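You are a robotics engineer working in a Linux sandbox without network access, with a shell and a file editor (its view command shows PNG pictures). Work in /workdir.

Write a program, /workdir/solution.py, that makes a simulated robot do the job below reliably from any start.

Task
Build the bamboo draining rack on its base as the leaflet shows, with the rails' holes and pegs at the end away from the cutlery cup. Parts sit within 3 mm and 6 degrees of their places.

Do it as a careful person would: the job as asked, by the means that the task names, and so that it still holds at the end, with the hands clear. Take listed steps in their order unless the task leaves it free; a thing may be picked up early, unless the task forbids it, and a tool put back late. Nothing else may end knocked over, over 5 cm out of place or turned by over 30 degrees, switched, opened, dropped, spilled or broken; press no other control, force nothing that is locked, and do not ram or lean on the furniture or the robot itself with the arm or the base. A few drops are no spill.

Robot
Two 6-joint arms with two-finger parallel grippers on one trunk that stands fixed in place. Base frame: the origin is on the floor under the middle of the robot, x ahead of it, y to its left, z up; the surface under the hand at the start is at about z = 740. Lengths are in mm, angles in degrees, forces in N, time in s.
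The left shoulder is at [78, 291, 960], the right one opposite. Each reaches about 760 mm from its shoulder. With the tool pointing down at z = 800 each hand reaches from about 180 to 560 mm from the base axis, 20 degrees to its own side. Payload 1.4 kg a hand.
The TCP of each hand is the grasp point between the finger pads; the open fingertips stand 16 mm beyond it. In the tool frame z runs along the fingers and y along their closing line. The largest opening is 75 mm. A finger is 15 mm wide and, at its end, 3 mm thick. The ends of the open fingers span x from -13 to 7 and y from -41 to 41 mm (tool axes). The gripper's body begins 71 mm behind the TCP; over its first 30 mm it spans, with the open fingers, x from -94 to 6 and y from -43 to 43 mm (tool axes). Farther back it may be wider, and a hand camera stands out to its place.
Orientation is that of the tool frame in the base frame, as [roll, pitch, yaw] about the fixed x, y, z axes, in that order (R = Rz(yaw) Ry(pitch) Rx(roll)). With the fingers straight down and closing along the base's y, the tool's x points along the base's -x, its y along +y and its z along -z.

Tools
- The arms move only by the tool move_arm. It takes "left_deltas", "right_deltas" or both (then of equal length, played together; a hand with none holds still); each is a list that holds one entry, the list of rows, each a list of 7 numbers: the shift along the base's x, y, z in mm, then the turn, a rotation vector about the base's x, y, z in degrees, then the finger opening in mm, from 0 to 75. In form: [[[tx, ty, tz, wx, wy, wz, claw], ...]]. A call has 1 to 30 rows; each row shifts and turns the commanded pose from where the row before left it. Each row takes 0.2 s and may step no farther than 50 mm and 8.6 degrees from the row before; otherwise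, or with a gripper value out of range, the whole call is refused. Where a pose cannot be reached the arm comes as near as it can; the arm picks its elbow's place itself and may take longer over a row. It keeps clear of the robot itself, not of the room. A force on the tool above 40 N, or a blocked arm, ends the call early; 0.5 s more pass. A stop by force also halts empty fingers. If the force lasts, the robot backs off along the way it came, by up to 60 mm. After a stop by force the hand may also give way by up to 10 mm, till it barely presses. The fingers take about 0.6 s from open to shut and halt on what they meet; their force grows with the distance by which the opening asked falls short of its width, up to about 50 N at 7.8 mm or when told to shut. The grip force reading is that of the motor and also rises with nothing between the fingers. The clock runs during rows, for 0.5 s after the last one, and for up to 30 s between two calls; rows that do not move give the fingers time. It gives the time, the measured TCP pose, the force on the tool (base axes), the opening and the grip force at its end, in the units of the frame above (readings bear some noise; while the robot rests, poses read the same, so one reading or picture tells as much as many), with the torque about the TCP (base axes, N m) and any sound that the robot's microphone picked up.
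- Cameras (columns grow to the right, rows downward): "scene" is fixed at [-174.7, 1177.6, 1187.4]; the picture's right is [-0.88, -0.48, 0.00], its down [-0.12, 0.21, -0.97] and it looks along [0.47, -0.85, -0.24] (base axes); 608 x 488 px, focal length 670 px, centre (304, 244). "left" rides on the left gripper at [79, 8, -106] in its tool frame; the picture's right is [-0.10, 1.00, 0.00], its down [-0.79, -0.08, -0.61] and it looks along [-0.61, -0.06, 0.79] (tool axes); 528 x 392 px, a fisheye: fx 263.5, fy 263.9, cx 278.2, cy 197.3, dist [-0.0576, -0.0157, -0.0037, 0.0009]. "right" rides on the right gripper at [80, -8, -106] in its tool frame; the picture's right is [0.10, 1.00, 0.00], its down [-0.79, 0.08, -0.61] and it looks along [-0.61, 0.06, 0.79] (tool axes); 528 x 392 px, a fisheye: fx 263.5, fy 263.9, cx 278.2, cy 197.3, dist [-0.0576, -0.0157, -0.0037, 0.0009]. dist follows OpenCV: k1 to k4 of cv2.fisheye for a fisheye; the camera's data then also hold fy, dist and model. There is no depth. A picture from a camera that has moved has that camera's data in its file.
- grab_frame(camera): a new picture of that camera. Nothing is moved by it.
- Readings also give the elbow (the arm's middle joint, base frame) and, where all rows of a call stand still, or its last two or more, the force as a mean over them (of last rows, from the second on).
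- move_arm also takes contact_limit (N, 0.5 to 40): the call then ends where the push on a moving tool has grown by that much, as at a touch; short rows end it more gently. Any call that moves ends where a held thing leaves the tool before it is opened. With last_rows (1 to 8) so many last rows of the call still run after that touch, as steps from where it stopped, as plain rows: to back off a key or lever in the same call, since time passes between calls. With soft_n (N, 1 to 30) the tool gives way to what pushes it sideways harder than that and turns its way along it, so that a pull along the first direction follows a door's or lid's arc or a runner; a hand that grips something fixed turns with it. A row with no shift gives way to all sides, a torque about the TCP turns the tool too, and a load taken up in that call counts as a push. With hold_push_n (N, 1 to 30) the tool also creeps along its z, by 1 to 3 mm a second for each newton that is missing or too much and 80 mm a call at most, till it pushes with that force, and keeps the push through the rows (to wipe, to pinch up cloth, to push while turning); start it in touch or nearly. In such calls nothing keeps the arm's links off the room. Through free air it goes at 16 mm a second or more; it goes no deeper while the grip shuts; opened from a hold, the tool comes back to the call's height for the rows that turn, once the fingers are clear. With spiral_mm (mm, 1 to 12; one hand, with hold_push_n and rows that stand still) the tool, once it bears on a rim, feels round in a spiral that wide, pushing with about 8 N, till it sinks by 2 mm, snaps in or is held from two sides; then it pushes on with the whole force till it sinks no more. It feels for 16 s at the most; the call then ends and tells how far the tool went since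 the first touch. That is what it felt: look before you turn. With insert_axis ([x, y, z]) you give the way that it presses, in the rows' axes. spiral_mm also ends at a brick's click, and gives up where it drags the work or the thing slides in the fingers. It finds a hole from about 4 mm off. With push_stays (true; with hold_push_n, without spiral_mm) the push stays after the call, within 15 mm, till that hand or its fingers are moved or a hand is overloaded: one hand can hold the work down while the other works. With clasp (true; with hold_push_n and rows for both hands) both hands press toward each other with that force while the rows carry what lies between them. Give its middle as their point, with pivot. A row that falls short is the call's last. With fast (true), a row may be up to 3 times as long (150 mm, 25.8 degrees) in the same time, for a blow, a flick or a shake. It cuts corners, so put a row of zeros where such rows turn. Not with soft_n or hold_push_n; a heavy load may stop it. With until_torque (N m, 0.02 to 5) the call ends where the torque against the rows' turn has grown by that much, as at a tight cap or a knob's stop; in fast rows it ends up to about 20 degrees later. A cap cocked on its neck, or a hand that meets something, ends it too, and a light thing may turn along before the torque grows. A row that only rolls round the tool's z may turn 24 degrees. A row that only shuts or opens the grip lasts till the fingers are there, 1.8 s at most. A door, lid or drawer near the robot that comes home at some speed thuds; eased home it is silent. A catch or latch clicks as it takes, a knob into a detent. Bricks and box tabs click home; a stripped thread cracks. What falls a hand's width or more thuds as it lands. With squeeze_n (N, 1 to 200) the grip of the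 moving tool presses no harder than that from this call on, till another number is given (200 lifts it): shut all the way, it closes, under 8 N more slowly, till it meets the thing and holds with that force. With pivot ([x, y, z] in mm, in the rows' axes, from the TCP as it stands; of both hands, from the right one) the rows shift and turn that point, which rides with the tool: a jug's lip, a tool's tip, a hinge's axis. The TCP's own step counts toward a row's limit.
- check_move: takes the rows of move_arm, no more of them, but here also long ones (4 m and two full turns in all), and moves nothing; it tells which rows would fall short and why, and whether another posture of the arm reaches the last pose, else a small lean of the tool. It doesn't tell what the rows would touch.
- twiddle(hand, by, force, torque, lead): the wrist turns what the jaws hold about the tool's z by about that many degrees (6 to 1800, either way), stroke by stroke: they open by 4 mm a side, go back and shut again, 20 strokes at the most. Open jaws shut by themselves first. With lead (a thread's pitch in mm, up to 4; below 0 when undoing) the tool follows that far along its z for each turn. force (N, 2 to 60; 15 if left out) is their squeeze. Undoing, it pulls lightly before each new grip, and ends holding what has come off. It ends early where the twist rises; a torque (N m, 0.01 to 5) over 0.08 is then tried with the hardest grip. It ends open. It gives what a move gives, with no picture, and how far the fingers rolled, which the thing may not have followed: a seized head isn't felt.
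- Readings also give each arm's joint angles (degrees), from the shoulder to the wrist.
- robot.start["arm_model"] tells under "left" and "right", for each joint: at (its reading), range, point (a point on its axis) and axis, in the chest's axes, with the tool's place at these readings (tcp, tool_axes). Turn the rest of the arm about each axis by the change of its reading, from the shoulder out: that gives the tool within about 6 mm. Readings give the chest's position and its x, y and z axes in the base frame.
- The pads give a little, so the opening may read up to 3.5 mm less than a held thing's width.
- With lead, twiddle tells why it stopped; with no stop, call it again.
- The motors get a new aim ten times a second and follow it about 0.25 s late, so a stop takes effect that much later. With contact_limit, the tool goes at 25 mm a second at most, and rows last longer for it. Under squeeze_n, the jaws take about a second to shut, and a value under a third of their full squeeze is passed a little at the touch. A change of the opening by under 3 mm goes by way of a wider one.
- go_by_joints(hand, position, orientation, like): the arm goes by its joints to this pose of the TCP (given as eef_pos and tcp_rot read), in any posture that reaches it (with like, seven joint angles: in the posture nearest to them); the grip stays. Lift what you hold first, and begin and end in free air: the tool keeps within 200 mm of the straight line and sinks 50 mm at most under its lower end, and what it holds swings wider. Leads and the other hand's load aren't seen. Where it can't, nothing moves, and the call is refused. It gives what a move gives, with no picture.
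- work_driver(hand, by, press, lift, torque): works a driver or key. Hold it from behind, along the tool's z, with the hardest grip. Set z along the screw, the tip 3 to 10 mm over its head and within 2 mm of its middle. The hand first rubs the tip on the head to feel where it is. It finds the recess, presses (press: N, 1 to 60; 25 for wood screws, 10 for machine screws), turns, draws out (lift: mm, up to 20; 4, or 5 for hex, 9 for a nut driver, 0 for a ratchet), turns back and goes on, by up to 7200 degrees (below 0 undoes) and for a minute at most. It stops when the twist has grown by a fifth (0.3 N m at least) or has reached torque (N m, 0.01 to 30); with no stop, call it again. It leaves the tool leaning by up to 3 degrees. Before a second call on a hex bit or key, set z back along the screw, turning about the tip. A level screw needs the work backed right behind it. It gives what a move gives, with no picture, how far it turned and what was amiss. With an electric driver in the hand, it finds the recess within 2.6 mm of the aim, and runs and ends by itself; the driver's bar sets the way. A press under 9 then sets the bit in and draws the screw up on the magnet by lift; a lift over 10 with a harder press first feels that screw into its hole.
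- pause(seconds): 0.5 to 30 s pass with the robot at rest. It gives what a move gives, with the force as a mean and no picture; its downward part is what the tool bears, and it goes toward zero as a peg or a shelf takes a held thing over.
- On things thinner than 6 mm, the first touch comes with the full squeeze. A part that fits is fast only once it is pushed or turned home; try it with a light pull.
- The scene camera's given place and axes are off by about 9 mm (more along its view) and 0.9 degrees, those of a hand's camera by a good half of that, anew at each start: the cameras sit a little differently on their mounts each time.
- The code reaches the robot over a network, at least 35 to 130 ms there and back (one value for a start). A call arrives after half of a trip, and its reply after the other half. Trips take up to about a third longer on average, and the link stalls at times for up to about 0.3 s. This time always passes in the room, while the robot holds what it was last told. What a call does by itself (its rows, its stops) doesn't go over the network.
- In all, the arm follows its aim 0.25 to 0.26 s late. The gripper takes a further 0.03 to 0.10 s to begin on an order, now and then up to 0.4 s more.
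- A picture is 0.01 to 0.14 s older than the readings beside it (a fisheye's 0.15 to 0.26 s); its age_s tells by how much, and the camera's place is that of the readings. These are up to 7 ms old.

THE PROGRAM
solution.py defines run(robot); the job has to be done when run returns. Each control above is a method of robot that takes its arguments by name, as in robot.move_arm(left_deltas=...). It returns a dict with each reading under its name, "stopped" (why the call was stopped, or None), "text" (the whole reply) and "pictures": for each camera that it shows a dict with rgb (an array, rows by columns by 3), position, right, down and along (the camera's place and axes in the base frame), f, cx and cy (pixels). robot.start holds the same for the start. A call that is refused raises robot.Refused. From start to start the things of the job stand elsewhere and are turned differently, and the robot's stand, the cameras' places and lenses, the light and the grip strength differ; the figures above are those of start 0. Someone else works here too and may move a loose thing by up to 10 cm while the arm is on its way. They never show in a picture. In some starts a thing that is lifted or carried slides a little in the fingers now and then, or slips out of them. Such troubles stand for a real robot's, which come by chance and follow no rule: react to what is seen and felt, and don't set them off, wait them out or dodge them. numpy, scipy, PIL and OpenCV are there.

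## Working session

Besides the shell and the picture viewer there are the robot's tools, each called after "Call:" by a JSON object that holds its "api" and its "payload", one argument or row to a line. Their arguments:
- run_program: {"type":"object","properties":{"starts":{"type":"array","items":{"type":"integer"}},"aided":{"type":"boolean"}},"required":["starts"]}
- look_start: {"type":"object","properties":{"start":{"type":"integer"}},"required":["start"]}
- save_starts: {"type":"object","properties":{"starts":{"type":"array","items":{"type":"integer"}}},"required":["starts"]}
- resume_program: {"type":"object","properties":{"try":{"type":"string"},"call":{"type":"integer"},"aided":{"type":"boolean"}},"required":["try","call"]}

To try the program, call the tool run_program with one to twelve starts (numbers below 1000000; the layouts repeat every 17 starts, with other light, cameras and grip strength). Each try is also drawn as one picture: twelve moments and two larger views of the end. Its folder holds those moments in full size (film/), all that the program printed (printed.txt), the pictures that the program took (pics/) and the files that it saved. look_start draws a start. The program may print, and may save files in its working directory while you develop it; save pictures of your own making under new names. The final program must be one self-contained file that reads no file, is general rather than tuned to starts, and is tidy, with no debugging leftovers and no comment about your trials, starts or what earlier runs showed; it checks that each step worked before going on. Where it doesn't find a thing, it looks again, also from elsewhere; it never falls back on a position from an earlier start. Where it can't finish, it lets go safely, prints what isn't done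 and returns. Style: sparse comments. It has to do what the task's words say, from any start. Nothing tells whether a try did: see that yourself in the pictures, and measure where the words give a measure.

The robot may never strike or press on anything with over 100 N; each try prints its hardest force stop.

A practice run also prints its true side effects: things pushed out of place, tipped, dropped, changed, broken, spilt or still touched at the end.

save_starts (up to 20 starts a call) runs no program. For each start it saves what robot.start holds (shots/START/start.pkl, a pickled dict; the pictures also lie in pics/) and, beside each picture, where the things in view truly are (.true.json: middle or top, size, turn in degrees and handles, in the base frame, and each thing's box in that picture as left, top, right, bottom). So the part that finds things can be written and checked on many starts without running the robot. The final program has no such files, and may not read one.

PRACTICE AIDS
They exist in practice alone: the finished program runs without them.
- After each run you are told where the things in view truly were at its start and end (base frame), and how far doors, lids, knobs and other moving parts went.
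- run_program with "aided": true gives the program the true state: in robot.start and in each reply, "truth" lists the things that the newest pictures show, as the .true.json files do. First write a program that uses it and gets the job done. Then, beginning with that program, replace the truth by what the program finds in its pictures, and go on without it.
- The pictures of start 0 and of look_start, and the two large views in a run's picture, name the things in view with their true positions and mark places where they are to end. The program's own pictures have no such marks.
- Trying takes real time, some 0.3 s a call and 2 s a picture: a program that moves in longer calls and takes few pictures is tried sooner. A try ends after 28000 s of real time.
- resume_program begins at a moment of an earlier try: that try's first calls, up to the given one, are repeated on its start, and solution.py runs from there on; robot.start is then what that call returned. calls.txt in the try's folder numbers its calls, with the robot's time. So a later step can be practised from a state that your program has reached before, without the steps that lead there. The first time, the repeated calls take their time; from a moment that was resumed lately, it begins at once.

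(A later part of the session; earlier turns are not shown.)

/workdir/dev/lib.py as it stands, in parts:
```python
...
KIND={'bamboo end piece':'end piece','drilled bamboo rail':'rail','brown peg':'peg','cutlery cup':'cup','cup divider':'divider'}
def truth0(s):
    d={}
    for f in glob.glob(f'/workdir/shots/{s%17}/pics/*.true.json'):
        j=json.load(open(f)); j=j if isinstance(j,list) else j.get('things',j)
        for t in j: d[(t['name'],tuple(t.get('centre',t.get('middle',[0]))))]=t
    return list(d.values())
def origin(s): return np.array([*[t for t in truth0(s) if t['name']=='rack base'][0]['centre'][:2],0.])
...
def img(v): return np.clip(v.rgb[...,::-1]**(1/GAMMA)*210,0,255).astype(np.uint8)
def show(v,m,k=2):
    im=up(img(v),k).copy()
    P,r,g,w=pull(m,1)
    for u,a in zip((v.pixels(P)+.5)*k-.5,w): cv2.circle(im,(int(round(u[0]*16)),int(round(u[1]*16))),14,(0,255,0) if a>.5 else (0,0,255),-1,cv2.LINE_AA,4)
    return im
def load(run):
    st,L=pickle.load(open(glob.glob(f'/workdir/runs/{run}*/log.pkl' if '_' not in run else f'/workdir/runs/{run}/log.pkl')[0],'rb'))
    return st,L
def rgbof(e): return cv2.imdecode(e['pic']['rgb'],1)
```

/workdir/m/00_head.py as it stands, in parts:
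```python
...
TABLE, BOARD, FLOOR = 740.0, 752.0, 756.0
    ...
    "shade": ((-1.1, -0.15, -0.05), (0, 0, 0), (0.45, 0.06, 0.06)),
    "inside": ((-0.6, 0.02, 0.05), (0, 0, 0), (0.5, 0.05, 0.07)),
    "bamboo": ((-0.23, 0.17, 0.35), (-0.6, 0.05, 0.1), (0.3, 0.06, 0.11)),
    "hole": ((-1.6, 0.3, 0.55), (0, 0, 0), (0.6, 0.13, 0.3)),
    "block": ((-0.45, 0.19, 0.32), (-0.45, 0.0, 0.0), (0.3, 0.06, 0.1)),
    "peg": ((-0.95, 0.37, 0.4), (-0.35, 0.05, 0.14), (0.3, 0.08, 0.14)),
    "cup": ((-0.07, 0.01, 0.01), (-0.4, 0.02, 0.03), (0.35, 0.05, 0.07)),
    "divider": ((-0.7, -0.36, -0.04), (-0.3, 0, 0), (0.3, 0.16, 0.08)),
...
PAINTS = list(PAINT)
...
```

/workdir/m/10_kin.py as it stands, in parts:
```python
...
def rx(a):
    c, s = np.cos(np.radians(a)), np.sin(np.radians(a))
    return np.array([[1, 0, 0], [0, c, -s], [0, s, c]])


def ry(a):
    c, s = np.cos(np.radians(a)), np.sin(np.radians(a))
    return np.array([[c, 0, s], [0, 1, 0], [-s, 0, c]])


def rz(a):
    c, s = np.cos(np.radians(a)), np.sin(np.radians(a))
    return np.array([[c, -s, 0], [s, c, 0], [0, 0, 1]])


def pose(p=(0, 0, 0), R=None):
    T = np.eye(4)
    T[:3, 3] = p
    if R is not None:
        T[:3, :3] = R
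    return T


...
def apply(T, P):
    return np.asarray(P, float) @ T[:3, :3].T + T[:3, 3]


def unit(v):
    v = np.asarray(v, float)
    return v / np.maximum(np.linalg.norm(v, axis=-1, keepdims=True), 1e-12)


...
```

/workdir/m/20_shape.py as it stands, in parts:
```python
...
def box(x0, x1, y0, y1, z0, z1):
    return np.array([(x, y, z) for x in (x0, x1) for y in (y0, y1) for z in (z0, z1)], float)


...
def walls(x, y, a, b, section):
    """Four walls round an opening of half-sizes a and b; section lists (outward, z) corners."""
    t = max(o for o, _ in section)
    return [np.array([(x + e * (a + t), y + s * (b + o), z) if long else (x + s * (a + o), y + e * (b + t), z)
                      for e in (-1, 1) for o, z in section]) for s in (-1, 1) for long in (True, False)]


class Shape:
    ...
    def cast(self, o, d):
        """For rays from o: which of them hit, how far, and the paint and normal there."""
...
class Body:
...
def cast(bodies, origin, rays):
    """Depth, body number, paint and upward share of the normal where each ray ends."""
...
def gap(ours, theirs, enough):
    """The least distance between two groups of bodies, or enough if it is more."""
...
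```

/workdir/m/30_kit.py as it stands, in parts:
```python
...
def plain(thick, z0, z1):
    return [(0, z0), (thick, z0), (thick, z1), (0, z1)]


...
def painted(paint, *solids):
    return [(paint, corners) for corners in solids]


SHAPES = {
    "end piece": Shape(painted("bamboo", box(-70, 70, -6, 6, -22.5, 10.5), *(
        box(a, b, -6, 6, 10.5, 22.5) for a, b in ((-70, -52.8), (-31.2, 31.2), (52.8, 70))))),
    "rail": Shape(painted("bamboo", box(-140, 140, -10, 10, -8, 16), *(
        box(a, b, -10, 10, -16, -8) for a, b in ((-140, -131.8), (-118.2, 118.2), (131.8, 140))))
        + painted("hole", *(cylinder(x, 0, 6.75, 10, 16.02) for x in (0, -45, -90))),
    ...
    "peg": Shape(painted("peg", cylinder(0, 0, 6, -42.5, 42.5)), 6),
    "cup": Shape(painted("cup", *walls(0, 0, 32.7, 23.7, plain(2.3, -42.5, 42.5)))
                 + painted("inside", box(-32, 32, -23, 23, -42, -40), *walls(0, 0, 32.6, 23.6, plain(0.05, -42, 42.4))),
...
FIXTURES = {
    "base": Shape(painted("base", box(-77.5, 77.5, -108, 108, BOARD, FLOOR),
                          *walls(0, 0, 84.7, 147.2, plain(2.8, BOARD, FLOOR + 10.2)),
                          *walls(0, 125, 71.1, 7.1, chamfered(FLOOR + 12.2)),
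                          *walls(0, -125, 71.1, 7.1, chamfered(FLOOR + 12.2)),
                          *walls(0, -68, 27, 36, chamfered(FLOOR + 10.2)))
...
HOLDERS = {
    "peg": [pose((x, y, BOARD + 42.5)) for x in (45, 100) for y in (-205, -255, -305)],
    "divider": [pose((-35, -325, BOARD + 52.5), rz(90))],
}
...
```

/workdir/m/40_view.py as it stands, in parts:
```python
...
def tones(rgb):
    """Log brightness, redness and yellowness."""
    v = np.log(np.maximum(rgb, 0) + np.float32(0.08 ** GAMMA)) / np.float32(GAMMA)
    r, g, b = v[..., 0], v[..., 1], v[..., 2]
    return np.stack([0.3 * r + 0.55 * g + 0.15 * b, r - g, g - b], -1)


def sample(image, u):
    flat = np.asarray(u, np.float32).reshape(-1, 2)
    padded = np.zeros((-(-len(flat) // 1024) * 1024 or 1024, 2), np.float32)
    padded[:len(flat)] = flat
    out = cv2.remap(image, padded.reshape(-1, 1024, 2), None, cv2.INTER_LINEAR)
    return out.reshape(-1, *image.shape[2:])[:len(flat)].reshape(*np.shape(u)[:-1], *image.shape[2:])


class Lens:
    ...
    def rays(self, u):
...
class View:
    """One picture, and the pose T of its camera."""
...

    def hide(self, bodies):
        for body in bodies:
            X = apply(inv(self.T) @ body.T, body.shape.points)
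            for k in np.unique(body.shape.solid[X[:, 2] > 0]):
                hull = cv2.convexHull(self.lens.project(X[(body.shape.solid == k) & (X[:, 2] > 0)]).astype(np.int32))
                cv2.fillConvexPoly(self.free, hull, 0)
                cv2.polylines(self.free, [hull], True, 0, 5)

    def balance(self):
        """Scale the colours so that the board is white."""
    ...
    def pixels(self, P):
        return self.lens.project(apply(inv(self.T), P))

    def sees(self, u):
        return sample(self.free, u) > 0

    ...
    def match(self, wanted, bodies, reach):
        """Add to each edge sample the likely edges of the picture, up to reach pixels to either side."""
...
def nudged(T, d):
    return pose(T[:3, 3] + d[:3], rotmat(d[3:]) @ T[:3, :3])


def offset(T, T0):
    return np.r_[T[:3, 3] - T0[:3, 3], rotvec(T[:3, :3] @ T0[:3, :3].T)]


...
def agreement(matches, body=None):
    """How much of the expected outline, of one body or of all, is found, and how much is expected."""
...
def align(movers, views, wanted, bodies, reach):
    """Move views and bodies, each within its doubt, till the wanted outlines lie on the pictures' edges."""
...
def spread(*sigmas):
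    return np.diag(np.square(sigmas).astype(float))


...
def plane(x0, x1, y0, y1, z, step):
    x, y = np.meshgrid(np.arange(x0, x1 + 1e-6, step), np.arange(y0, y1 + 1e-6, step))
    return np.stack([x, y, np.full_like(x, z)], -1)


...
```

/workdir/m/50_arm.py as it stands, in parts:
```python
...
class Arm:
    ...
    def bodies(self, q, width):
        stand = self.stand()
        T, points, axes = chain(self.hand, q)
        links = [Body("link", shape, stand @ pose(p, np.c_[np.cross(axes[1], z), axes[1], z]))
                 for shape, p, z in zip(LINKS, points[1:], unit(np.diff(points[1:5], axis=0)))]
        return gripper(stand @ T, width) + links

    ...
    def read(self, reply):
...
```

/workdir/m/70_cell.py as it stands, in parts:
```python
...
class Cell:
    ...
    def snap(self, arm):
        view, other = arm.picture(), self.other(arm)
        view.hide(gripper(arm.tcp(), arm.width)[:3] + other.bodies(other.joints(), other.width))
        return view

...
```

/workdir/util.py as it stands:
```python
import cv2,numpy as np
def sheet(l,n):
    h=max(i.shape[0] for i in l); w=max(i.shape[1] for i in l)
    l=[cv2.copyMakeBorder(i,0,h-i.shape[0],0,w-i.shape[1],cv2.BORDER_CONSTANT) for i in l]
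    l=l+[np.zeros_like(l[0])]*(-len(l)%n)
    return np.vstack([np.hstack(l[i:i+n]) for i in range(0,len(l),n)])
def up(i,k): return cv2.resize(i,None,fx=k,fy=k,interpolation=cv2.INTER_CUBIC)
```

```bash
cd /workdir && cat >> dev/lib.py <<'E'
_LENS=[]
def survey(s,run='008'):
    st,L=load(f'{run}_start{s}'); V=[]
    for n,k,e in L:
        if 'T' in e:
            if not _LENS: _LENS.append(Lens(st['pictures']['left']))
            v=View(rgbof(e),Lens(st['pictures'][e['hand']]) if abs(e['pic']['f']-_LENS[0].f[0])>.01 else _LENS[0],e['T'],e['white']); v.free=e['free']; v.balance(); V.append(v)
    B=[]
    for t in truth0(s):
        if t['name'] in KIND:
            k=KIND[t['name']]; B.append(Body(k,SHAPES[k],pose((*(t['centre']-origin(s))[:2],np.mean(t['foot_top_z'])),rz(t['yaw'])@rx(90 if t['tilt']>80 else 0)))); B[-1].tilt=t['tilt']
    return V,B
FIX=[Body(k,s,np.eye(4)) for k,s in FIXTURES.items()]
E
cat > t6.py <<'E'
exec(open('dev/lib.py').read())
ims=[]
for s in (22,24,25,26,27):
    V,B=survey(s); ims+=[img(v)[:260,60:500] for v in V[5:8]]
cv2.imwrite('v/a.png',sheet(ims,3))
E
python t6.py
```

```text
(no output)
```

View /workdir/v/a.png

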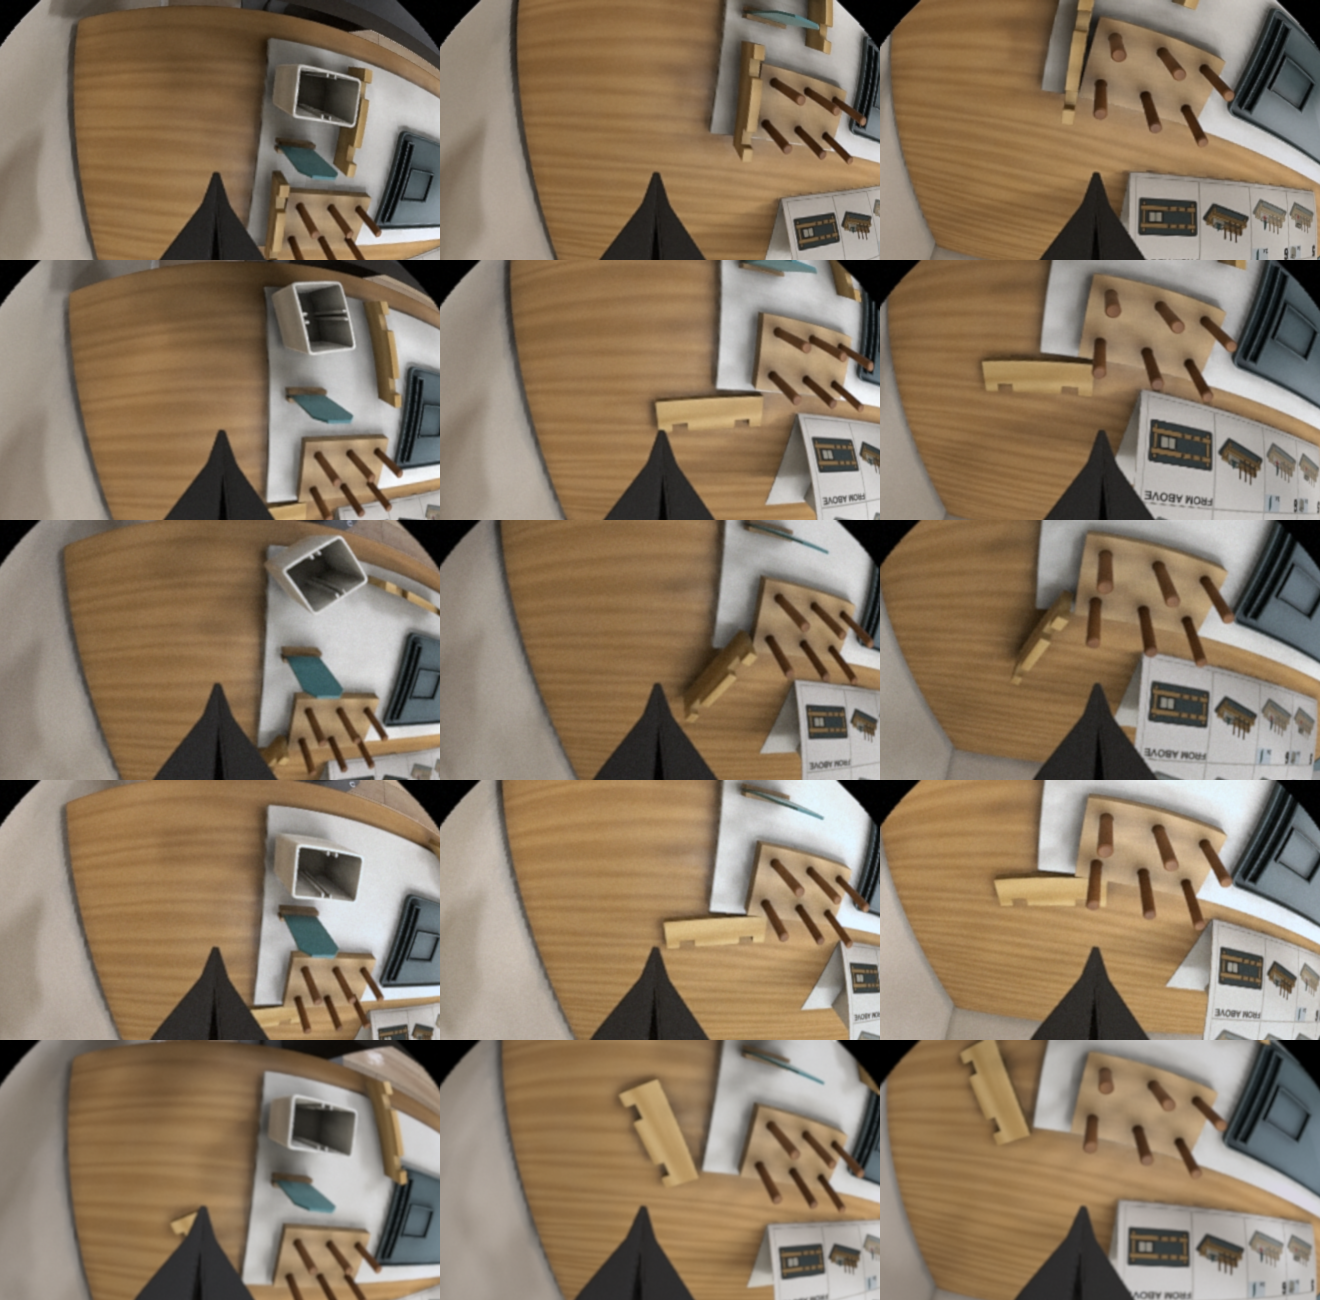

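```bash
cd /workdir && cat > t6.py <<'E'
exec(open('dev/lib.py').read())
ims=[]; D={}
for s in (18,22,23,24,25,26,27,28):
    V,B=survey(s)
    for v in V[1:]:
        u=np.stack(np.meshgrid(np.arange(0,528,3),np.arange(0,300,3)),-1); r=v.lens.rays(u).reshape(-1,3)@v.T[:3,:3].T
        d,who,paint,upw=cast(FIX+B,v.T[:3,3],r); P=v.T[:3,3]+r*np.minimum(d,2000)[:,None]
        lab=(paint*2+(upw>.5)).reshape(u.shape[:2]); ok=(ndimage.maximum_filter(lab,3)==ndimage.minimum_filter(lab,3))&v.sees(u)&((d<450)&((P[:,0]<130)&(P[:,1]<380)|(P[:,1]<-300))).reshape(lab.shape)
        t=tones(sample(v.rgb,u))
        for l in np.unique(lab[ok]): D.setdefault(l,[]).append(t[ok&(lab==l)])
    if s in (22,25,27):
        for v in V[5:8]:
            t=tones(cv2.GaussianBlur(v.rgb,(0,0),1)); ims.append(np.clip(128+900*(t[...,2]-1.9*t[...,1]),0,255).astype(np.uint8)[:220,60:500])
for l in sorted(D):
    t=np.vstack(D[l]); print(PAINTS[l//2],'top' if l%2 else 'side',len(t),np.median(t,0),(np.percentile(t,84,0)-np.percentile(t,16,0))/2,np.percentile(t[:,2]/t[:,1],(5,25,50,75,95)) if np.median(t[:,1])>.1 else '')
cv2.imwrite('v/a.png',sheet(ims,3))
E
python t6.py
```

```text
table top 112788 [-0.63  0.26  0.42] [0.13 0.02 0.05] [1.34 1.5  1.58 1.67 1.78]
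board top 106650 [-0.06  0.    0.  ] [0.14 0.01 0.01] 
base side 60 [-1.72 -0.12 -0.03] [0.4  0.02 0.02] 
base top 24783 [-0.69 -0.14 -0.06] [0.12 0.02 0.02] 
shade top 464 [-0.92 -0.09 -0.06] [0.2  0.03 0.03] 
inside side 2411 [-1.    0.03  0.08] [0.41 0.02 0.04] 
inside top 1235 [-1.6   0.04  0.11] [0.16 0.02 0.03] 
bamboo side 2377 [-0.8   0.22  0.44] [0.25 0.03 0.05] [1.7  1.87 1.96 2.06 2.23]
bamboo top 6120 [-0.25  0.18  0.38] [0.11 0.02 0.05] [1.97 2.09 2.17 2.25 2.43]
hole top 60 [-2.1   0.24  0.28] [0.48 0.07 0.2 ] [0.13 0.31 0.98 1.56 1.93]
block side 15 [-0.9   0.2   0.33] [0.07 0.01 0.02] [1.49 1.58 1.67 1.76 1.81]
block top 11054 [-0.4   0.17  0.26] [0.11 0.02 0.03] [1.3  1.44 1.54 1.64 1.8 ]
peg side 861 [-1.35  0.42  0.49] [0.17 0.04 0.06] [1.   1.1  1.16 1.23 1.35]
peg top 118 [-0.67  0.3   0.26] [0.09 0.03 0.04] [0.64 0.8  0.85 0.91 1.  ]
cup side 921 [-0.55  0.09  0.14] [0.33 0.06 0.08] 
divider side 1579 [-0.99 -0.41 -0.03] [0.09 0.08 0.02] 
```

View /workdir/v/a.png

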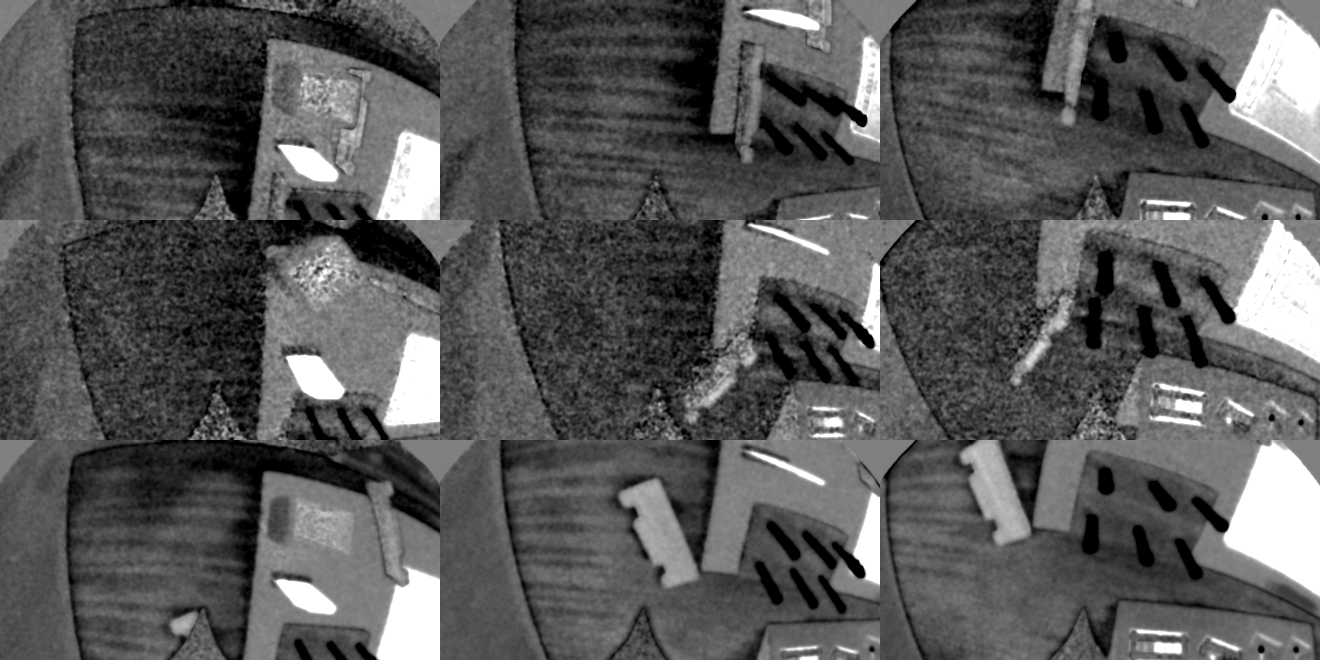

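```bash
cd /workdir && python - <<'E'
s=open('m/00_head.py').read()
s=s.replace('"peg": ((-0.95, 0.37, 0.4), (-0.35, 0.05, 0.14), (0.3, 0.08, 0.14))','"peg": ((-0.8, 0.32, 0.32), (-0.5, 0.08, 0.17), (0.33, 0.08, 0.14))')
s=s.replace('"block": ((-0.45, 0.19, 0.32), (-0.45, 0.0, 0.0)','"block": ((-0.45, 0.18, 0.28), (-0.45, 0.02, 0.05)')
s=s.replace('"cup": ((-0.07, 0.01, 0.01), (-0.4, 0.02, 0.03), (0.35, 0.05, 0.07))','"cup": ((-0.07, 0.01, 0.01), (-0.4, 0.04, 0.07), (0.35, 0.06, 0.09))')
s=s.replace('"inside": ((-0.6, 0.02, 0.05)','"inside": ((-0.7, 0.03, 0.07)')
open('m/00_head.py','w').write(s)
s=open('m/40_view.py').read()
s=s.replace('''    def hide(self, bodies):
        for body in bodies:''','''    def without(self, bodies):
        """The free part of the picture that these bodies don't cover."""
        free = self.free.copy()
        for body in bodies:''').replace("cv2.fillConvexPoly(self.free, hull, 0)","cv2.fillConvexPoly(free, hull, 0)").replace("""cv2.polylines(self.free, [hull], True, 0, 5)
""","""cv2.polylines(free, [hull], True, 0, 5)
        return free
""")
open('m/40_view.py','w').write(s)
s=open('m/70_cell.py').read()
s=s.replace("view.hide(","view.free = view.without(")
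open('m/70_cell.py','w').write(s)
E
cat > m/45_find.py <<'E'


# ---------------------------------------------------------------- finding parts

RESTS = {"end piece": (np.eye(3), rx(90)), "rail": (np.eye(3), rx(90)), "peg": (ry(90), np.eye(3)),
         "cup": (np.eye(3), rx(90), ry(90)), "divider": (rx(90),)}
FLIPS = (np.eye(3), rx(180), rz(180), ry(180))


def likeness(kind, view):
    """Per pixel, from 0 to 1: has it the colour of this kind of part?"""
    light, red, yellow = np.moveaxis(tones(cv2.GaussianBlur(view.rgb, (0, 0), 1.0)), -1, 0)
    if kind == "peg":
        margins = (red - 0.2) / 0.08, (1.35 * red - yellow) / 0.05, (yellow - 0.5 * red) / 0.05
    elif kind == "divider":
        margins = (-0.24 - red) / 0.08,
    elif kind == "cup":
        margins = (0.14 - red) / 0.05, (red + 0.04) / 0.03, (0.24 - yellow) / 0.08, (-0.15 - light) / 0.6
    else:
        margins = (yellow - 0.17) / 0.1, (yellow - 1.8 * red) / 0.06
    return np.clip(0.5 + np.min(margins, 0), 0, 1).astype(np.float32)


def coverage(part, views, bodies):
    """The share of the part's visible surface that has its colour."""
    P = apply(part.T, part.shape.middle + 0.7 * (part.shape.points - part.shape.middle))
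    seen = []
    for view in views:
        u = view.pixels(P)
        shows = view.sees(u) & (cast(bodies, view.T[:3, 3], unit(P - view.T[:3, 3]))[1] == bodies.index(part))
        seen += list(sample(likeness(part.kind, view), u)[shows])
    return np.mean(seen) if seen else 0.0


def guesses(kind, views, bodies, area, count):
    """Poses at rest that fill the room which has the part's colour in every view."""
    step, heights = 4.0, np.arange(TABLE + 2, TABLE + 150, 4.0)
    grid = plane(*area, 0, step)
    pictures = [(view, np.dstack([likeness(kind, view), view.without([b for b in bodies if b.kind in SHAPES])]))
                for view in views]
    room = np.zeros((*grid.shape[:2], len(heights)), np.float32)
    for k, z in enumerate(heights):
        like, seen = np.moveaxis([sample(maps, view.pixels(grid + (0, 0, z))) for view, maps in pictures], -1, 0)
        seen = seen > 0.99
        room[..., k] = (0.7 * np.where(seen, like, 1).min(0) * seen.any(0)
                        + 0.3 * (like * seen).sum(0) / np.maximum(seen.sum(0), 2))
    above = np.array([0.0, 0.0, 3e4])
    rays = unit(grid.reshape(-1, 3) + (0, 0, BOARD) - above)
    ground = np.maximum(above[2] + cast(bodies, above, rays)[0] * rays[:, 2], TABLE).reshape(grid.shape[:2])
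    low, high = ndimage.minimum_filter(ground, 3), ndimage.maximum_filter(ground, 17)

    def filled(P):
        cells = (P - (area[0], area[2], heights[0])) / step
        return ndimage.map_coordinates(room, np.moveaxis(cells[..., [1, 0, 2]], -1, 0), order=0, mode="nearest")

    found = []
    for rest in RESTS[kind]:
        half = np.abs(rest @ SHAPES[kind].half)
        core, shell = (np.array(list(itertools.product(*(np.linspace(-h, h, 2 + int(h / 14)) for h in size))))
                       for size in (np.maximum(half - 4, 0), half + 8))
        shell = shell[(np.abs(shell[:, :2]) > half[:2] + 7).any(1)]
        shell[:, 2] = np.clip(shell[:, 2], -half[2] / 2, half[2])
        spots = np.unique(np.vstack([np.c_[grid.reshape(-1, 3)[:, :2], np.round(z.ravel()) + half[2]]
                                     for z in (low, high, (low + high) / 2)]), axis=0)
        fill = filled(spots[:, None] + np.outer((-0.6, 0, 0.6), (0, 0, half[2]))).mean(1)
        spots = spots[np.argsort(-fill)[:min(2500, (fill > 0.3).sum())]]
        for yaw in np.arange(0, 180, np.clip(400 / half[:2].max(), 3, 45)):
            inner, outer = (filled(spots[:, None] + P @ rz(yaw).T).mean(1) for P in (core, shell))
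            score = inner - 0.8 * outer
            found += [(score[k], pose(spots[k], rz(yaw) @ rest)) for k in np.argsort(-score)[:40] if score[k] > 0.15]
    chosen = []
    for _, T in sorted(found, key=lambda f: -f[0]):
        if len(chosen) < count and not any(np.linalg.norm(T[:3, 3] - U[:3, 3]) < 12 and
                                           np.abs((T[:3, :3] * U[:3, :3]).sum(0)).min() > 0.96 for U in chosen):
            chosen.append(T)
    return chosen


def merit(part, views, bodies, reach):
    """Fit the part to the views; above zero if it is there."""
    found, expected = agreement(align([part], views, [part], bodies, reach))
    part.fit = found / expected, expected, coverage(part, views, bodies)
    if coverage(part, views, bodies) < 0.45:
        return -expected
    return found - 0.4 * expected - 3


def nearest_views(views, T, count=3):
    def worth(view):
        P = apply(T, box(-30, 30, -10, 10, -10, 10))
        return view.sees(view.pixels(P)).mean() / np.linalg.norm(T[:3, 3] - view.T[:3, 3])
    return sorted(views, key=worth)[-count:]


def seek(kind, views, bodies, area=(-215, 300, -540, 560)):
    """The best match for one more part of this kind, or None."""
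    def tried(T, doubt, reach):
        part = Body(kind, SHAPES[kind], T, doubt)
        score = merit(part, nearest_views(views, T), bodies + [part], reach)
        return (score if gap([part], bodies, 0) > -4 else -np.inf), part

    tries = [tried(T, spread(6, 6, 4, 3, 3, 5), 12) for T in guesses(kind, views, bodies, area, 5)]
    tries = sorted(tries, key=lambda t: -t[0])[:2]
    tries += [tried(part.T @ pose(R=flip), spread(3, 3, 3, 3, 3, 3), 6)
              for _, part in tries for flip in FLIPS[:4 if kind == "rail" else 2]]
    score, part = max(tries, key=lambda t: t[0], default=(0, None))
    return part if score > 0 else None
E
cat > t7.py <<'E'
exec(open('dev/lib.py').read())
for s in map(int,sys.argv[1:]):
    V,B=survey(s); K=list(FIX); t=time.time(); o=[]
    for kind,Ts in HOLDERS.items():
        K+=[Body(kind,SHAPES[kind],T,spread(2,2,.5,2,2,2)) for T in Ts]
    for p in K[len(FIX):]: merit(p,nearest_views(V,p.T),K,6); o.append(p.fit)
    print(s,'holders',np.min(o,0))
    for kind in ('cup','rail','rail','end piece','end piece','end piece','rail','cup','peg','divider'):
        p=seek(kind,V,K)
        if p is None: print('   none',kind,end=''); continue
        b=min((b for b in B if b.kind==kind),key=lambda b:np.linalg.norm(b.T[:3,3]-p.T[:3,3]))
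        e=min((offset(p.T,b.T@pose(R=f)) for f in FLIPS[:1 if kind=='rail' else 4]),key=np.linalg.norm)
        print('  ',kind,np.round(e,1),np.array(p.fit),b.tilt,round(p.T[2,2],1)); K.append(p)
    print(' t',round(time.time()-t))
E
python t7.py 18 22 23 24 > /tmp/a & python t7.py 25 26 27 28 > /tmp/b; wait; cat /tmp/a /tmp/b
```

```text
18 holders [ 0.65 50.81  0.56]
   none cup   rail [-0.6  0.6  2.6  0.2 -0.   0.1] [  0.85 339.67   0.92] 0 1.0
   rail [-0.5  0.2  2.1 -0.3 -0.2  0.1] [  0.82 293.89   0.94] 0 1.0
   end piece [ 0.   0.3  1.  -0.3 -0.1  0.6] [  0.77 192.97   0.89] 0 1.0
   end piece [-0.1 -0.7 -0.3  8.5  0.3 -0.9] [  0.53 194.26   0.75] 10 1.0
   none end piece   none rail   none cup   none peg   none divider t 18
22 holders [ 0.56 46.63  0.6 ]
   none cup   rail [-0.   0.3  2.2  0.2  0.2  0. ] [  0.83 326.79   0.92] 0 1.0
   rail [ 0.1  0.1  1.8  0.2  0.3 -0.1] [  0.78 391.3    0.91] 0 1.0
   end piece [-0.2 -0.7 -0.2 -0.7 -0.1 -0. ] [  0.62 189.85   0.8 ] 0 1.0
   end piece [ 0.6 -0.8 -0.2 -0.3  0.2 -0.4] [  0.55 176.45   0.74] 0 1.0
   none end piece   none rail   none cup   none peg   none divider t 17
23 holders [ 0.69 48.92  0.61]
   cup [-0.4 -0.1  0.1  0.2 -0.  -0. ] [  0.55 381.39   0.87] 0 -1.0
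   rail [-0.7  0.3  0.1  0.1 -0.7  0.1] [  0.82 382.61   0.87] 0 1.0
   rail [-0.6  0.8  0.1  0.2 -0.6 -0.1] [  0.84 335.05   0.97] 0 1.0
   end piece [-0.5  0.9 -0.2  0.1 -0.2  0.3] [  0.79 135.16   0.93] 0 1.0
   end piece [ 0.  -0.   0.1 -0.1  0.   0.1] [  0.71 205.72   0.94] 0 1.0
   none end piece   none rail   none cup   none peg   none divider t 19
24 holders [ 0.6  48.36  0.6 ]
   cup [ 0.2  0.2  0.3  0.3 -0.6  0.1] [  0.61 416.62   0.85] 0 -1.0
   rail [ 0.1  0.4  1.2  0.1 -0.   0.1] [  0.83 327.23   0.93] 0 1.0
   rail [ 0.3  0.4  1.6 -0.2 -0.2 -0.2] [  0.66 399.48   0.76] 0 1.0
   end piece [ 0.2 -1.4  1.1  0.3  2.4 -0.1] [  0.61 212.63   0.98] 90 -0.0
   end piece [-0.2  0.1 -0.1 -0.5 -0.3 -0.6] [  0.71 246.14   0.83] 0 1.0
   none end piece   none rail   none cup   none peg   none divider t 20
25 holders [ 0.66 64.01  0.59]
   cup [ 0.6  0.2 -0.3  0.2 -0.9  0.1] [  0.68 429.34   0.79] 0 -1.0
   rail [-0.7  0.3  0.6 -0.1 -0.3  0. ] [  0.81 418.7    0.97] 0 1.0
   rail [-0.7  0.1  0.7 -0.  -0.4  0.1] [  0.85 341.2    0.97] 0 1.0
   end piece [ 0.1  0.5 -0.4  0.  -0.2  0.2] [  0.8  123.84   0.78] 0 1.0
   end piece [ 0.5 -1.4 -0.4 -0.9  7.3  0.2] [  0.57 188.04   0.8 ] 7 1.0
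   none end piece   none rail   none cup   none peg   none divider t 20
26 holders [ 0.67 62.1   0.57]
   cup [-2.4  0.2  0.4  0.3  2.9  0.1] [  0.57 422.1    0.74] 0 -1.0
   rail [-0.5  0.6  1.5  0.  -0.3  0.2] [  0.73 331.56   0.74] 0 1.0
   rail [-0.4  0.6  0.7  0.4 -0.6 -0.3] [  0.75 305.93   0.83] 0 1.0
   end piece [-0.1  1.2 -0.1 -0.2 -0.6 -0.3] [  0.69 230.76   0.9 ] 0 1.0
   end piece [-0.4 -1.2  1.6  0.3  0.8  0. ] [  0.75 168.92   0.98] 90 -0.0
   none end piece   none rail   none cup   none peg   none divider t 19
27 holders [ 0.61 49.51  0.55]
   cup [ 0.5  0.6  0.1  0.8 -1.3  0.3] [  0.61 392.17   0.79] 0 -1.0
   rail [0.3 0.5 1.7 0.3 0.  0.1] [  0.83 330.11   0.92] 0 1.0
   none rail   end piece [-0.2 -0.1  0.2 -0.5 -0.4 -0.5] [  0.69 238.     0.91] 0 1.0
   end piece [ 1.7 -1.2 -1.8 -0.2 -0.5  0. ] [  0.67 235.43   1.  ] 90 0.0
   end piece [142.8 546.2  -4.3 -29.3 -50.7  76.4] [  0.55 212.59   0.99] 0 -0.6
   none rail   none cup   none peg   none divider t 27
28 holders [ 0.59 49.32  0.48]
   none cup   rail [-0.2  0.5  1.5  0.2 -0.   0. ] [  0.85 337.09   0.94] 0 1.0
   rail [-0.2 -0.1  0.9 -5.2  0.   0.2] [  0.74 212.51   0.92] 5 1.0
   end piece [-0.7  1.   0.2  0.1  1.8  0.3] [  0.57 143.03   0.86] 0 1.0
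   end piece [ 0.5  1.7 -0.5  7.1 -0.9  0. ] [  0.57 119.75   0.77] 0 1.0
   none end piece   none rail   none cup   none peg   none divider t 17
```

```bash
cd /workdir && python - <<'E'
s=open('m/30_kit.py').read()
s=s.replace('''painted("cup", *walls(0, 0, 32.7, 23.7, plain(2.3, -42.5, 42.5)))''','''painted("cup", box(-33, 33, -24, 24, -42.5, -41), *walls(0, 0, 32.7, 23.7, plain(2.3, -42.5, 42.5)))''')
open('m/30_kit.py','w').write(s)
E
cat > t6.py <<'E'
exec(open('dev/lib.py').read())
ims=[]
for s,kind in ((18,'cup'),(22,'cup'),(27,'rail')):
    V,B=survey(s); b=[b for b in B if b.kind==kind]; b=max(b,key=lambda b:b.T[1,3]); K=FIX+[x for x in B if x.kind in('peg','divider',kind) and x is not b]
    for T in guesses(kind,V,K,(-215,300,-540,560),4)+[b.T]:
        p=Body(kind,SHAPES[kind],T,spread(6,6,4,3,3,5)); W=nearest_views(V,T); m=merit(p,W,K+[p],12); print(s,offset(T,b.T).round(),offset(p.T,b.T).round(),round(m),np.array(p.fit),gap([p],K,0))
    for v in W:
        u=np.clip(v.pixels(p.T[:3,3])*2,200,(856,584)).astype(int); ims.append(show(v,v.match([p],K+[p],3))[u[1]-200:u[1]+130,u[0]-200:u[0]+200])
cv2.imwrite('v/a.png',sheet(ims,3))
E
python t6.py
```

```text
18 [-13. -19.  -8.  69. -70. -70.] [ -9. -19. -17.  70. -68. -71.] -58 [  0.21 284.73   0.8 ] -5.993042
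18 [-13.   1.  -8.  69.  69.  69.] [-11.   0. -14.  71.  66.  72.] -60 [  0.2  286.59   0.8 ] -5.9904175
18 [ -13.    9.  -16. -125.   -5. -125.] [-11.   7.  -8. 128.   1. 125.] -41 [  0.25 247.11   0.73] 0
18 [  -1.  -15.    0.   -0.   -0. -179.] [  1. -10.  -4.  -2.   1. 180.] -31 [  0.32 344.25   0.75] -4.568054
18 [0. 0. 0. 0. 0. 0.] [-1.  0.  0.  0.  1.  0.] 68 [  0.61 338.83   0.8 ] -0.62316895
22 [ -13.   25.  -16. -125.   -5. -125.] [ -10.   22.  -20. -123.    9. -126.] -56 [  0.21 279.21   0.84] -5.986267
22 [-13.  -7. -16. 125.  -6. 125.] [  -9.  -13.  -17. -123.    2. -130.] -49 [  0.25 308.44   0.82] -3.6536865
22 [ -13.   13.  -16. -125.   -5. -125.] [-10.  11. -19. 125.   0. 128.] -29 [  0.29 241.95   0.82] -4.3201904
22 [  -9.  -19.  -16. -125.   -5. -125.] [  -9.  -13.  -17. -123.    1. -130.] -49 [  0.25 308.49   0.82] -3.2423096
22 [0. 0. 0. 0. 0. 0.] [-0. -1. -0. -0. -0.  0.] 20 [  0.48 285.15   0.87] -0.59869385
27 [   4.    4.   -6. -121.  -36. -126.] [  1.   5.  -4. 145.  42.  91.] 64 [  0.59 352.28   0.96] -3.5375366
27 [   8.   -8.   -6. -123.  -33. -127.] [  2.   5.  -4. 144.  42.  91.] 64 [  0.59 352.36   0.96] -4.1342773
27 [   0.   20.   -6. -123.  -33. -127.] [  2.  10.  -9. 144.  42.  90.] 54 [  0.57 335.94   0.97] -10.375732
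27 [  12.   -4.  -18. -123.  -33. -127.] [  3.   6.  -8. 143.  42.  91.] 66 [  0.6  347.6    0.97] -10.225891
27 [0. 0. 0. 0. 0. 0.] [ 1.  1.  1. -5.  0. -0.] 123 [  0.74 373.19   0.98] 0
```

View /workdir/v/a.png

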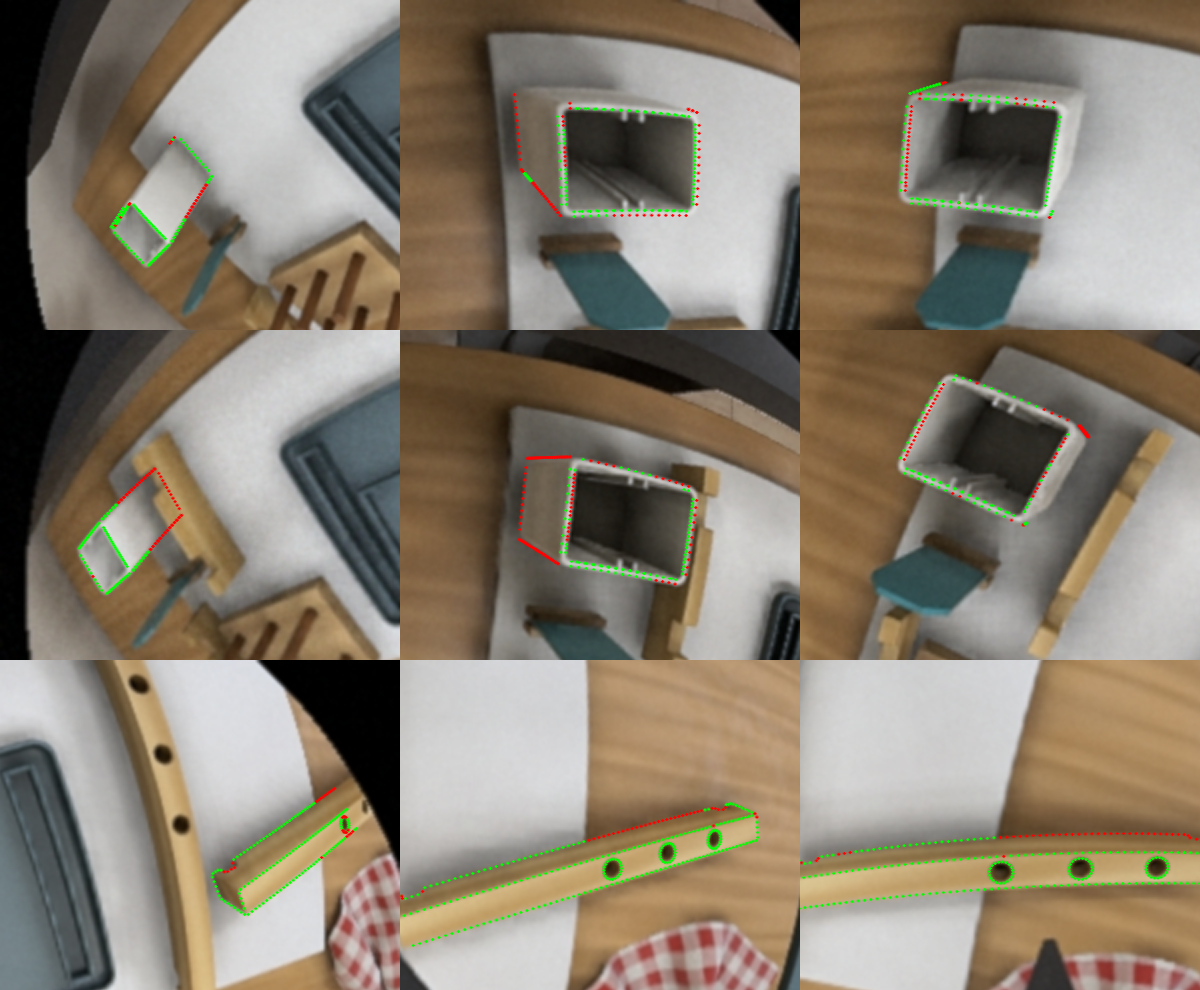

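```bash
cd /workdir && python - <<'E'
s=open('m/45_find.py').read()
s=s.replace('''        margins = (0.14 - red) / 0.05, (red + 0.04) / 0.03, (0.24 - yellow) / 0.08, (-0.15 - light) / 0.6
''','''        off_board = view.without([Body("board", FIXTURES["board"], np.eye(4))])
        margins = (0.16 - red) / 0.05, (red + 0.04) / 0.03, (0.26 - yellow) / 0.08, off_board - (0.1 + light) / 0.6
''')
i=s.index("    found = []\n    for rest"); j=s.index("def merit")
s=s[:i]+'''    chosen = []
    for rest in RESTS[kind]:
        half = np.abs(rest @ SHAPES[kind].half)
        core, shell = (np.array(list(itertools.product(*(np.linspace(-h, h, 2 + int(h / 14)) for h in size))))
                       for size in (np.maximum(half - 4, 0), half + 8))
        shell = shell[(np.abs(shell[:, :2]) > half[:2] + 7).any(1)]
        shell[:, 2] = np.clip(shell[:, 2], -half[2] / 2, half[2])
        spots = np.unique(np.vstack([np.c_[grid.reshape(-1, 3)[:, :2], np.round(z.ravel()) + half[2]]
                                     for z in (low, high, (low + high) / 2)]), axis=0)
        fill = filled(spots[:, None] + np.outer((-0.6, 0, 0.6), (0, 0, half[2]))).mean(1)
        spots, found = spots[np.argsort(-fill)[:min(2500, (fill > 0.3).sum())]], []
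        for yaw in np.arange(0, 180, np.clip(400 / half[:2].max(), 3, 45)):
            inner, outer = (filled(spots[:, None] + P @ rz(yaw).T).mean(1) for P in (core, shell))
            score = inner - 0.8 * outer
            found += [(score[k], pose(spots[k], rz(yaw) @ rest)) for k in np.argsort(-score)[:40] if score[k] > 0.15]
        most = len(chosen) + count
        for _, T in sorted(found, key=lambda f: -f[0]):
            if len(chosen) < most and not any(np.linalg.norm(T[:3, 3] - U[:3, 3]) < 12 and
                                              np.abs((T[:3, :3] * U[:3, :3]).sum(0)).min() > 0.96 for U in chosen):
                chosen.append(T)
    return chosen


'''+s[j:]
i=s.index("def seek")
s=s[:i]+'''def settle(part):
    """Put a part that seems to lie nearly flat on a known surface quite flat on it."""
    k = np.abs(part.T[2, :3]).argmax()
    up = part.T[:3, k] * np.sign(part.T[2, k])
    above = min((part.T[2, 3] - part.shape.half[k] - z for z in (TABLE, BOARD)), key=abs)
    lean = np.abs(np.delete(part.T[2, :3] * part.shape.half, k)).max()
    if part.kind != "peg" and abs(above) < 3 and lean < 2.5 and up[2] > 0.985:
        part.T = nudged(part.T, np.r_[0, 0, -above, np.degrees(np.cross(up, (0, 0, 1)))])
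        part.doubt = spread(3, 3, 0.2, 0.2, 0.2, 2)
    else:
        part.doubt = spread(3, 3, 2, 2, 2, 2)


def seek(kind, views, bodies, area=(-215, 300, -540, 560)):
    """The best match for one more part of this kind, or None."""
    def tried(T, doubt, reach):
        part = Body(kind, SHAPES[kind], T, doubt)
        score = merit(part, nearest_views(views, T), bodies + [part], reach) + 4 * part.T[2, 2] - 4
        return (score if gap([part], bodies, 0) > -4 else -np.inf), part

    tries = [tried(T, spread(7, 7, 4, 3, 3, 6), 16) for T in guesses(kind, views, bodies, area, 3)]
    tries = sorted(tries, key=lambda t: -t[0])[:2]
    tries += [tried(part.T @ pose(R=flip), spread(3, 3, 3, 3, 3, 3), 6)
              for _, part in tries for flip in FLIPS[:4 if kind == "rail" else 2]]
    score, part = max(tries, key=lambda t: t[0], default=(0, None))
    if score <= 0:
        return None
    settle(part)
    merit(part, nearest_views(views, part.T), bodies + [part], 5)
    return part
'''
open('m/45_find.py','w').write(s)
s=open('t7.py').read()
s=s.replace("('cup','rail','rail','end piece','end piece','end piece','rail','cup','peg','divider')","('rail','rail','end piece','end piece','cup','end piece','cup')").replace("print('  ',kind,np.round(e,1)","if kind=='cup' or np.abs(e).max()>1.3: print('  ',kind,np.round(e,1)").replace("; K.append(p)","\n        K.append(p)")
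open('t7.py','w').write(s)
E
python t7.py 18 22 23 24 > /tmp/a & python t7.py 25 26 27 28 > /tmp/b; wait; cat /tmp/a /tmp/b
```

```text
18 holders [ 0.65 50.81  0.56]
   end piece [-0.1 -0.7 -0.3  8.5  0.3 -0.9] [  0.54 201.45   0.75] 10 1.0
   cup [-0.4 -0.   0.   0.   0.1  0.1] [  0.61 319.35   0.89] 0 1.0
   none end piece   none cup t 17
22 holders [ 0.56 46.63  0.6 ]
   cup [-0.4 -0.6 -0.1 -0.   0.   0. ] [  0.55 269.21   0.96] 0 1.0
   none end piece   none cup t 17
23 holders [ 0.69 48.92  0.61]
   cup [-0.3 -0.3 -0.1 -0.   0.   0. ] [  0.5  288.88   0.93] 0 1.0
   none end piece   none cup t 19
24 holders [ 0.6  48.36  0.6 ]
   end piece [ 1.1 -1.4 -0.   0.   0.1 -0.4] [  0.59 210.59   0.98] 90 -0.0
   cup [-0.1 -0.  -0.  -0.  -0.1  0.1] [  0.57 346.95   0.94] 0 1.0
   none end piece   none cup t 18
25 holders [ 0.66 64.01  0.59]
   end piece [ 0.6 -1.4 -0.4 -0.8  7.2  0.2] [  0.57 188.06   0.8 ] 7 1.0
   cup [ 0.2  0.  -0.2 -0.  -0.1 -0.1] [  0.66 341.92   0.9 ] 0 1.0
   none end piece   none cup t 18
26 holders [ 0.67 62.1   0.57]
   none cup   none end piece   none cup t 20
27 holders [ 0.61 49.51  0.55]
   rail [ 0.5  1.   1.4 -4.8  0.2 -0.5] [  0.74 372.9    0.98] 5 1.0
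   cup [-0.1 -0.  -0.1  0.  -0.1  0.6] [  0.53 312.48   0.86] 0 1.0
   none end piece   none cup t 23
28 holders [ 0.59 49.32  0.48]
   rail [ 0.1 -0.2  0.9 -5.9 -0.9  0.2] [  0.74 211.51   0.91] 5 1.0
   none cup   none end piece   none cup t 18
```

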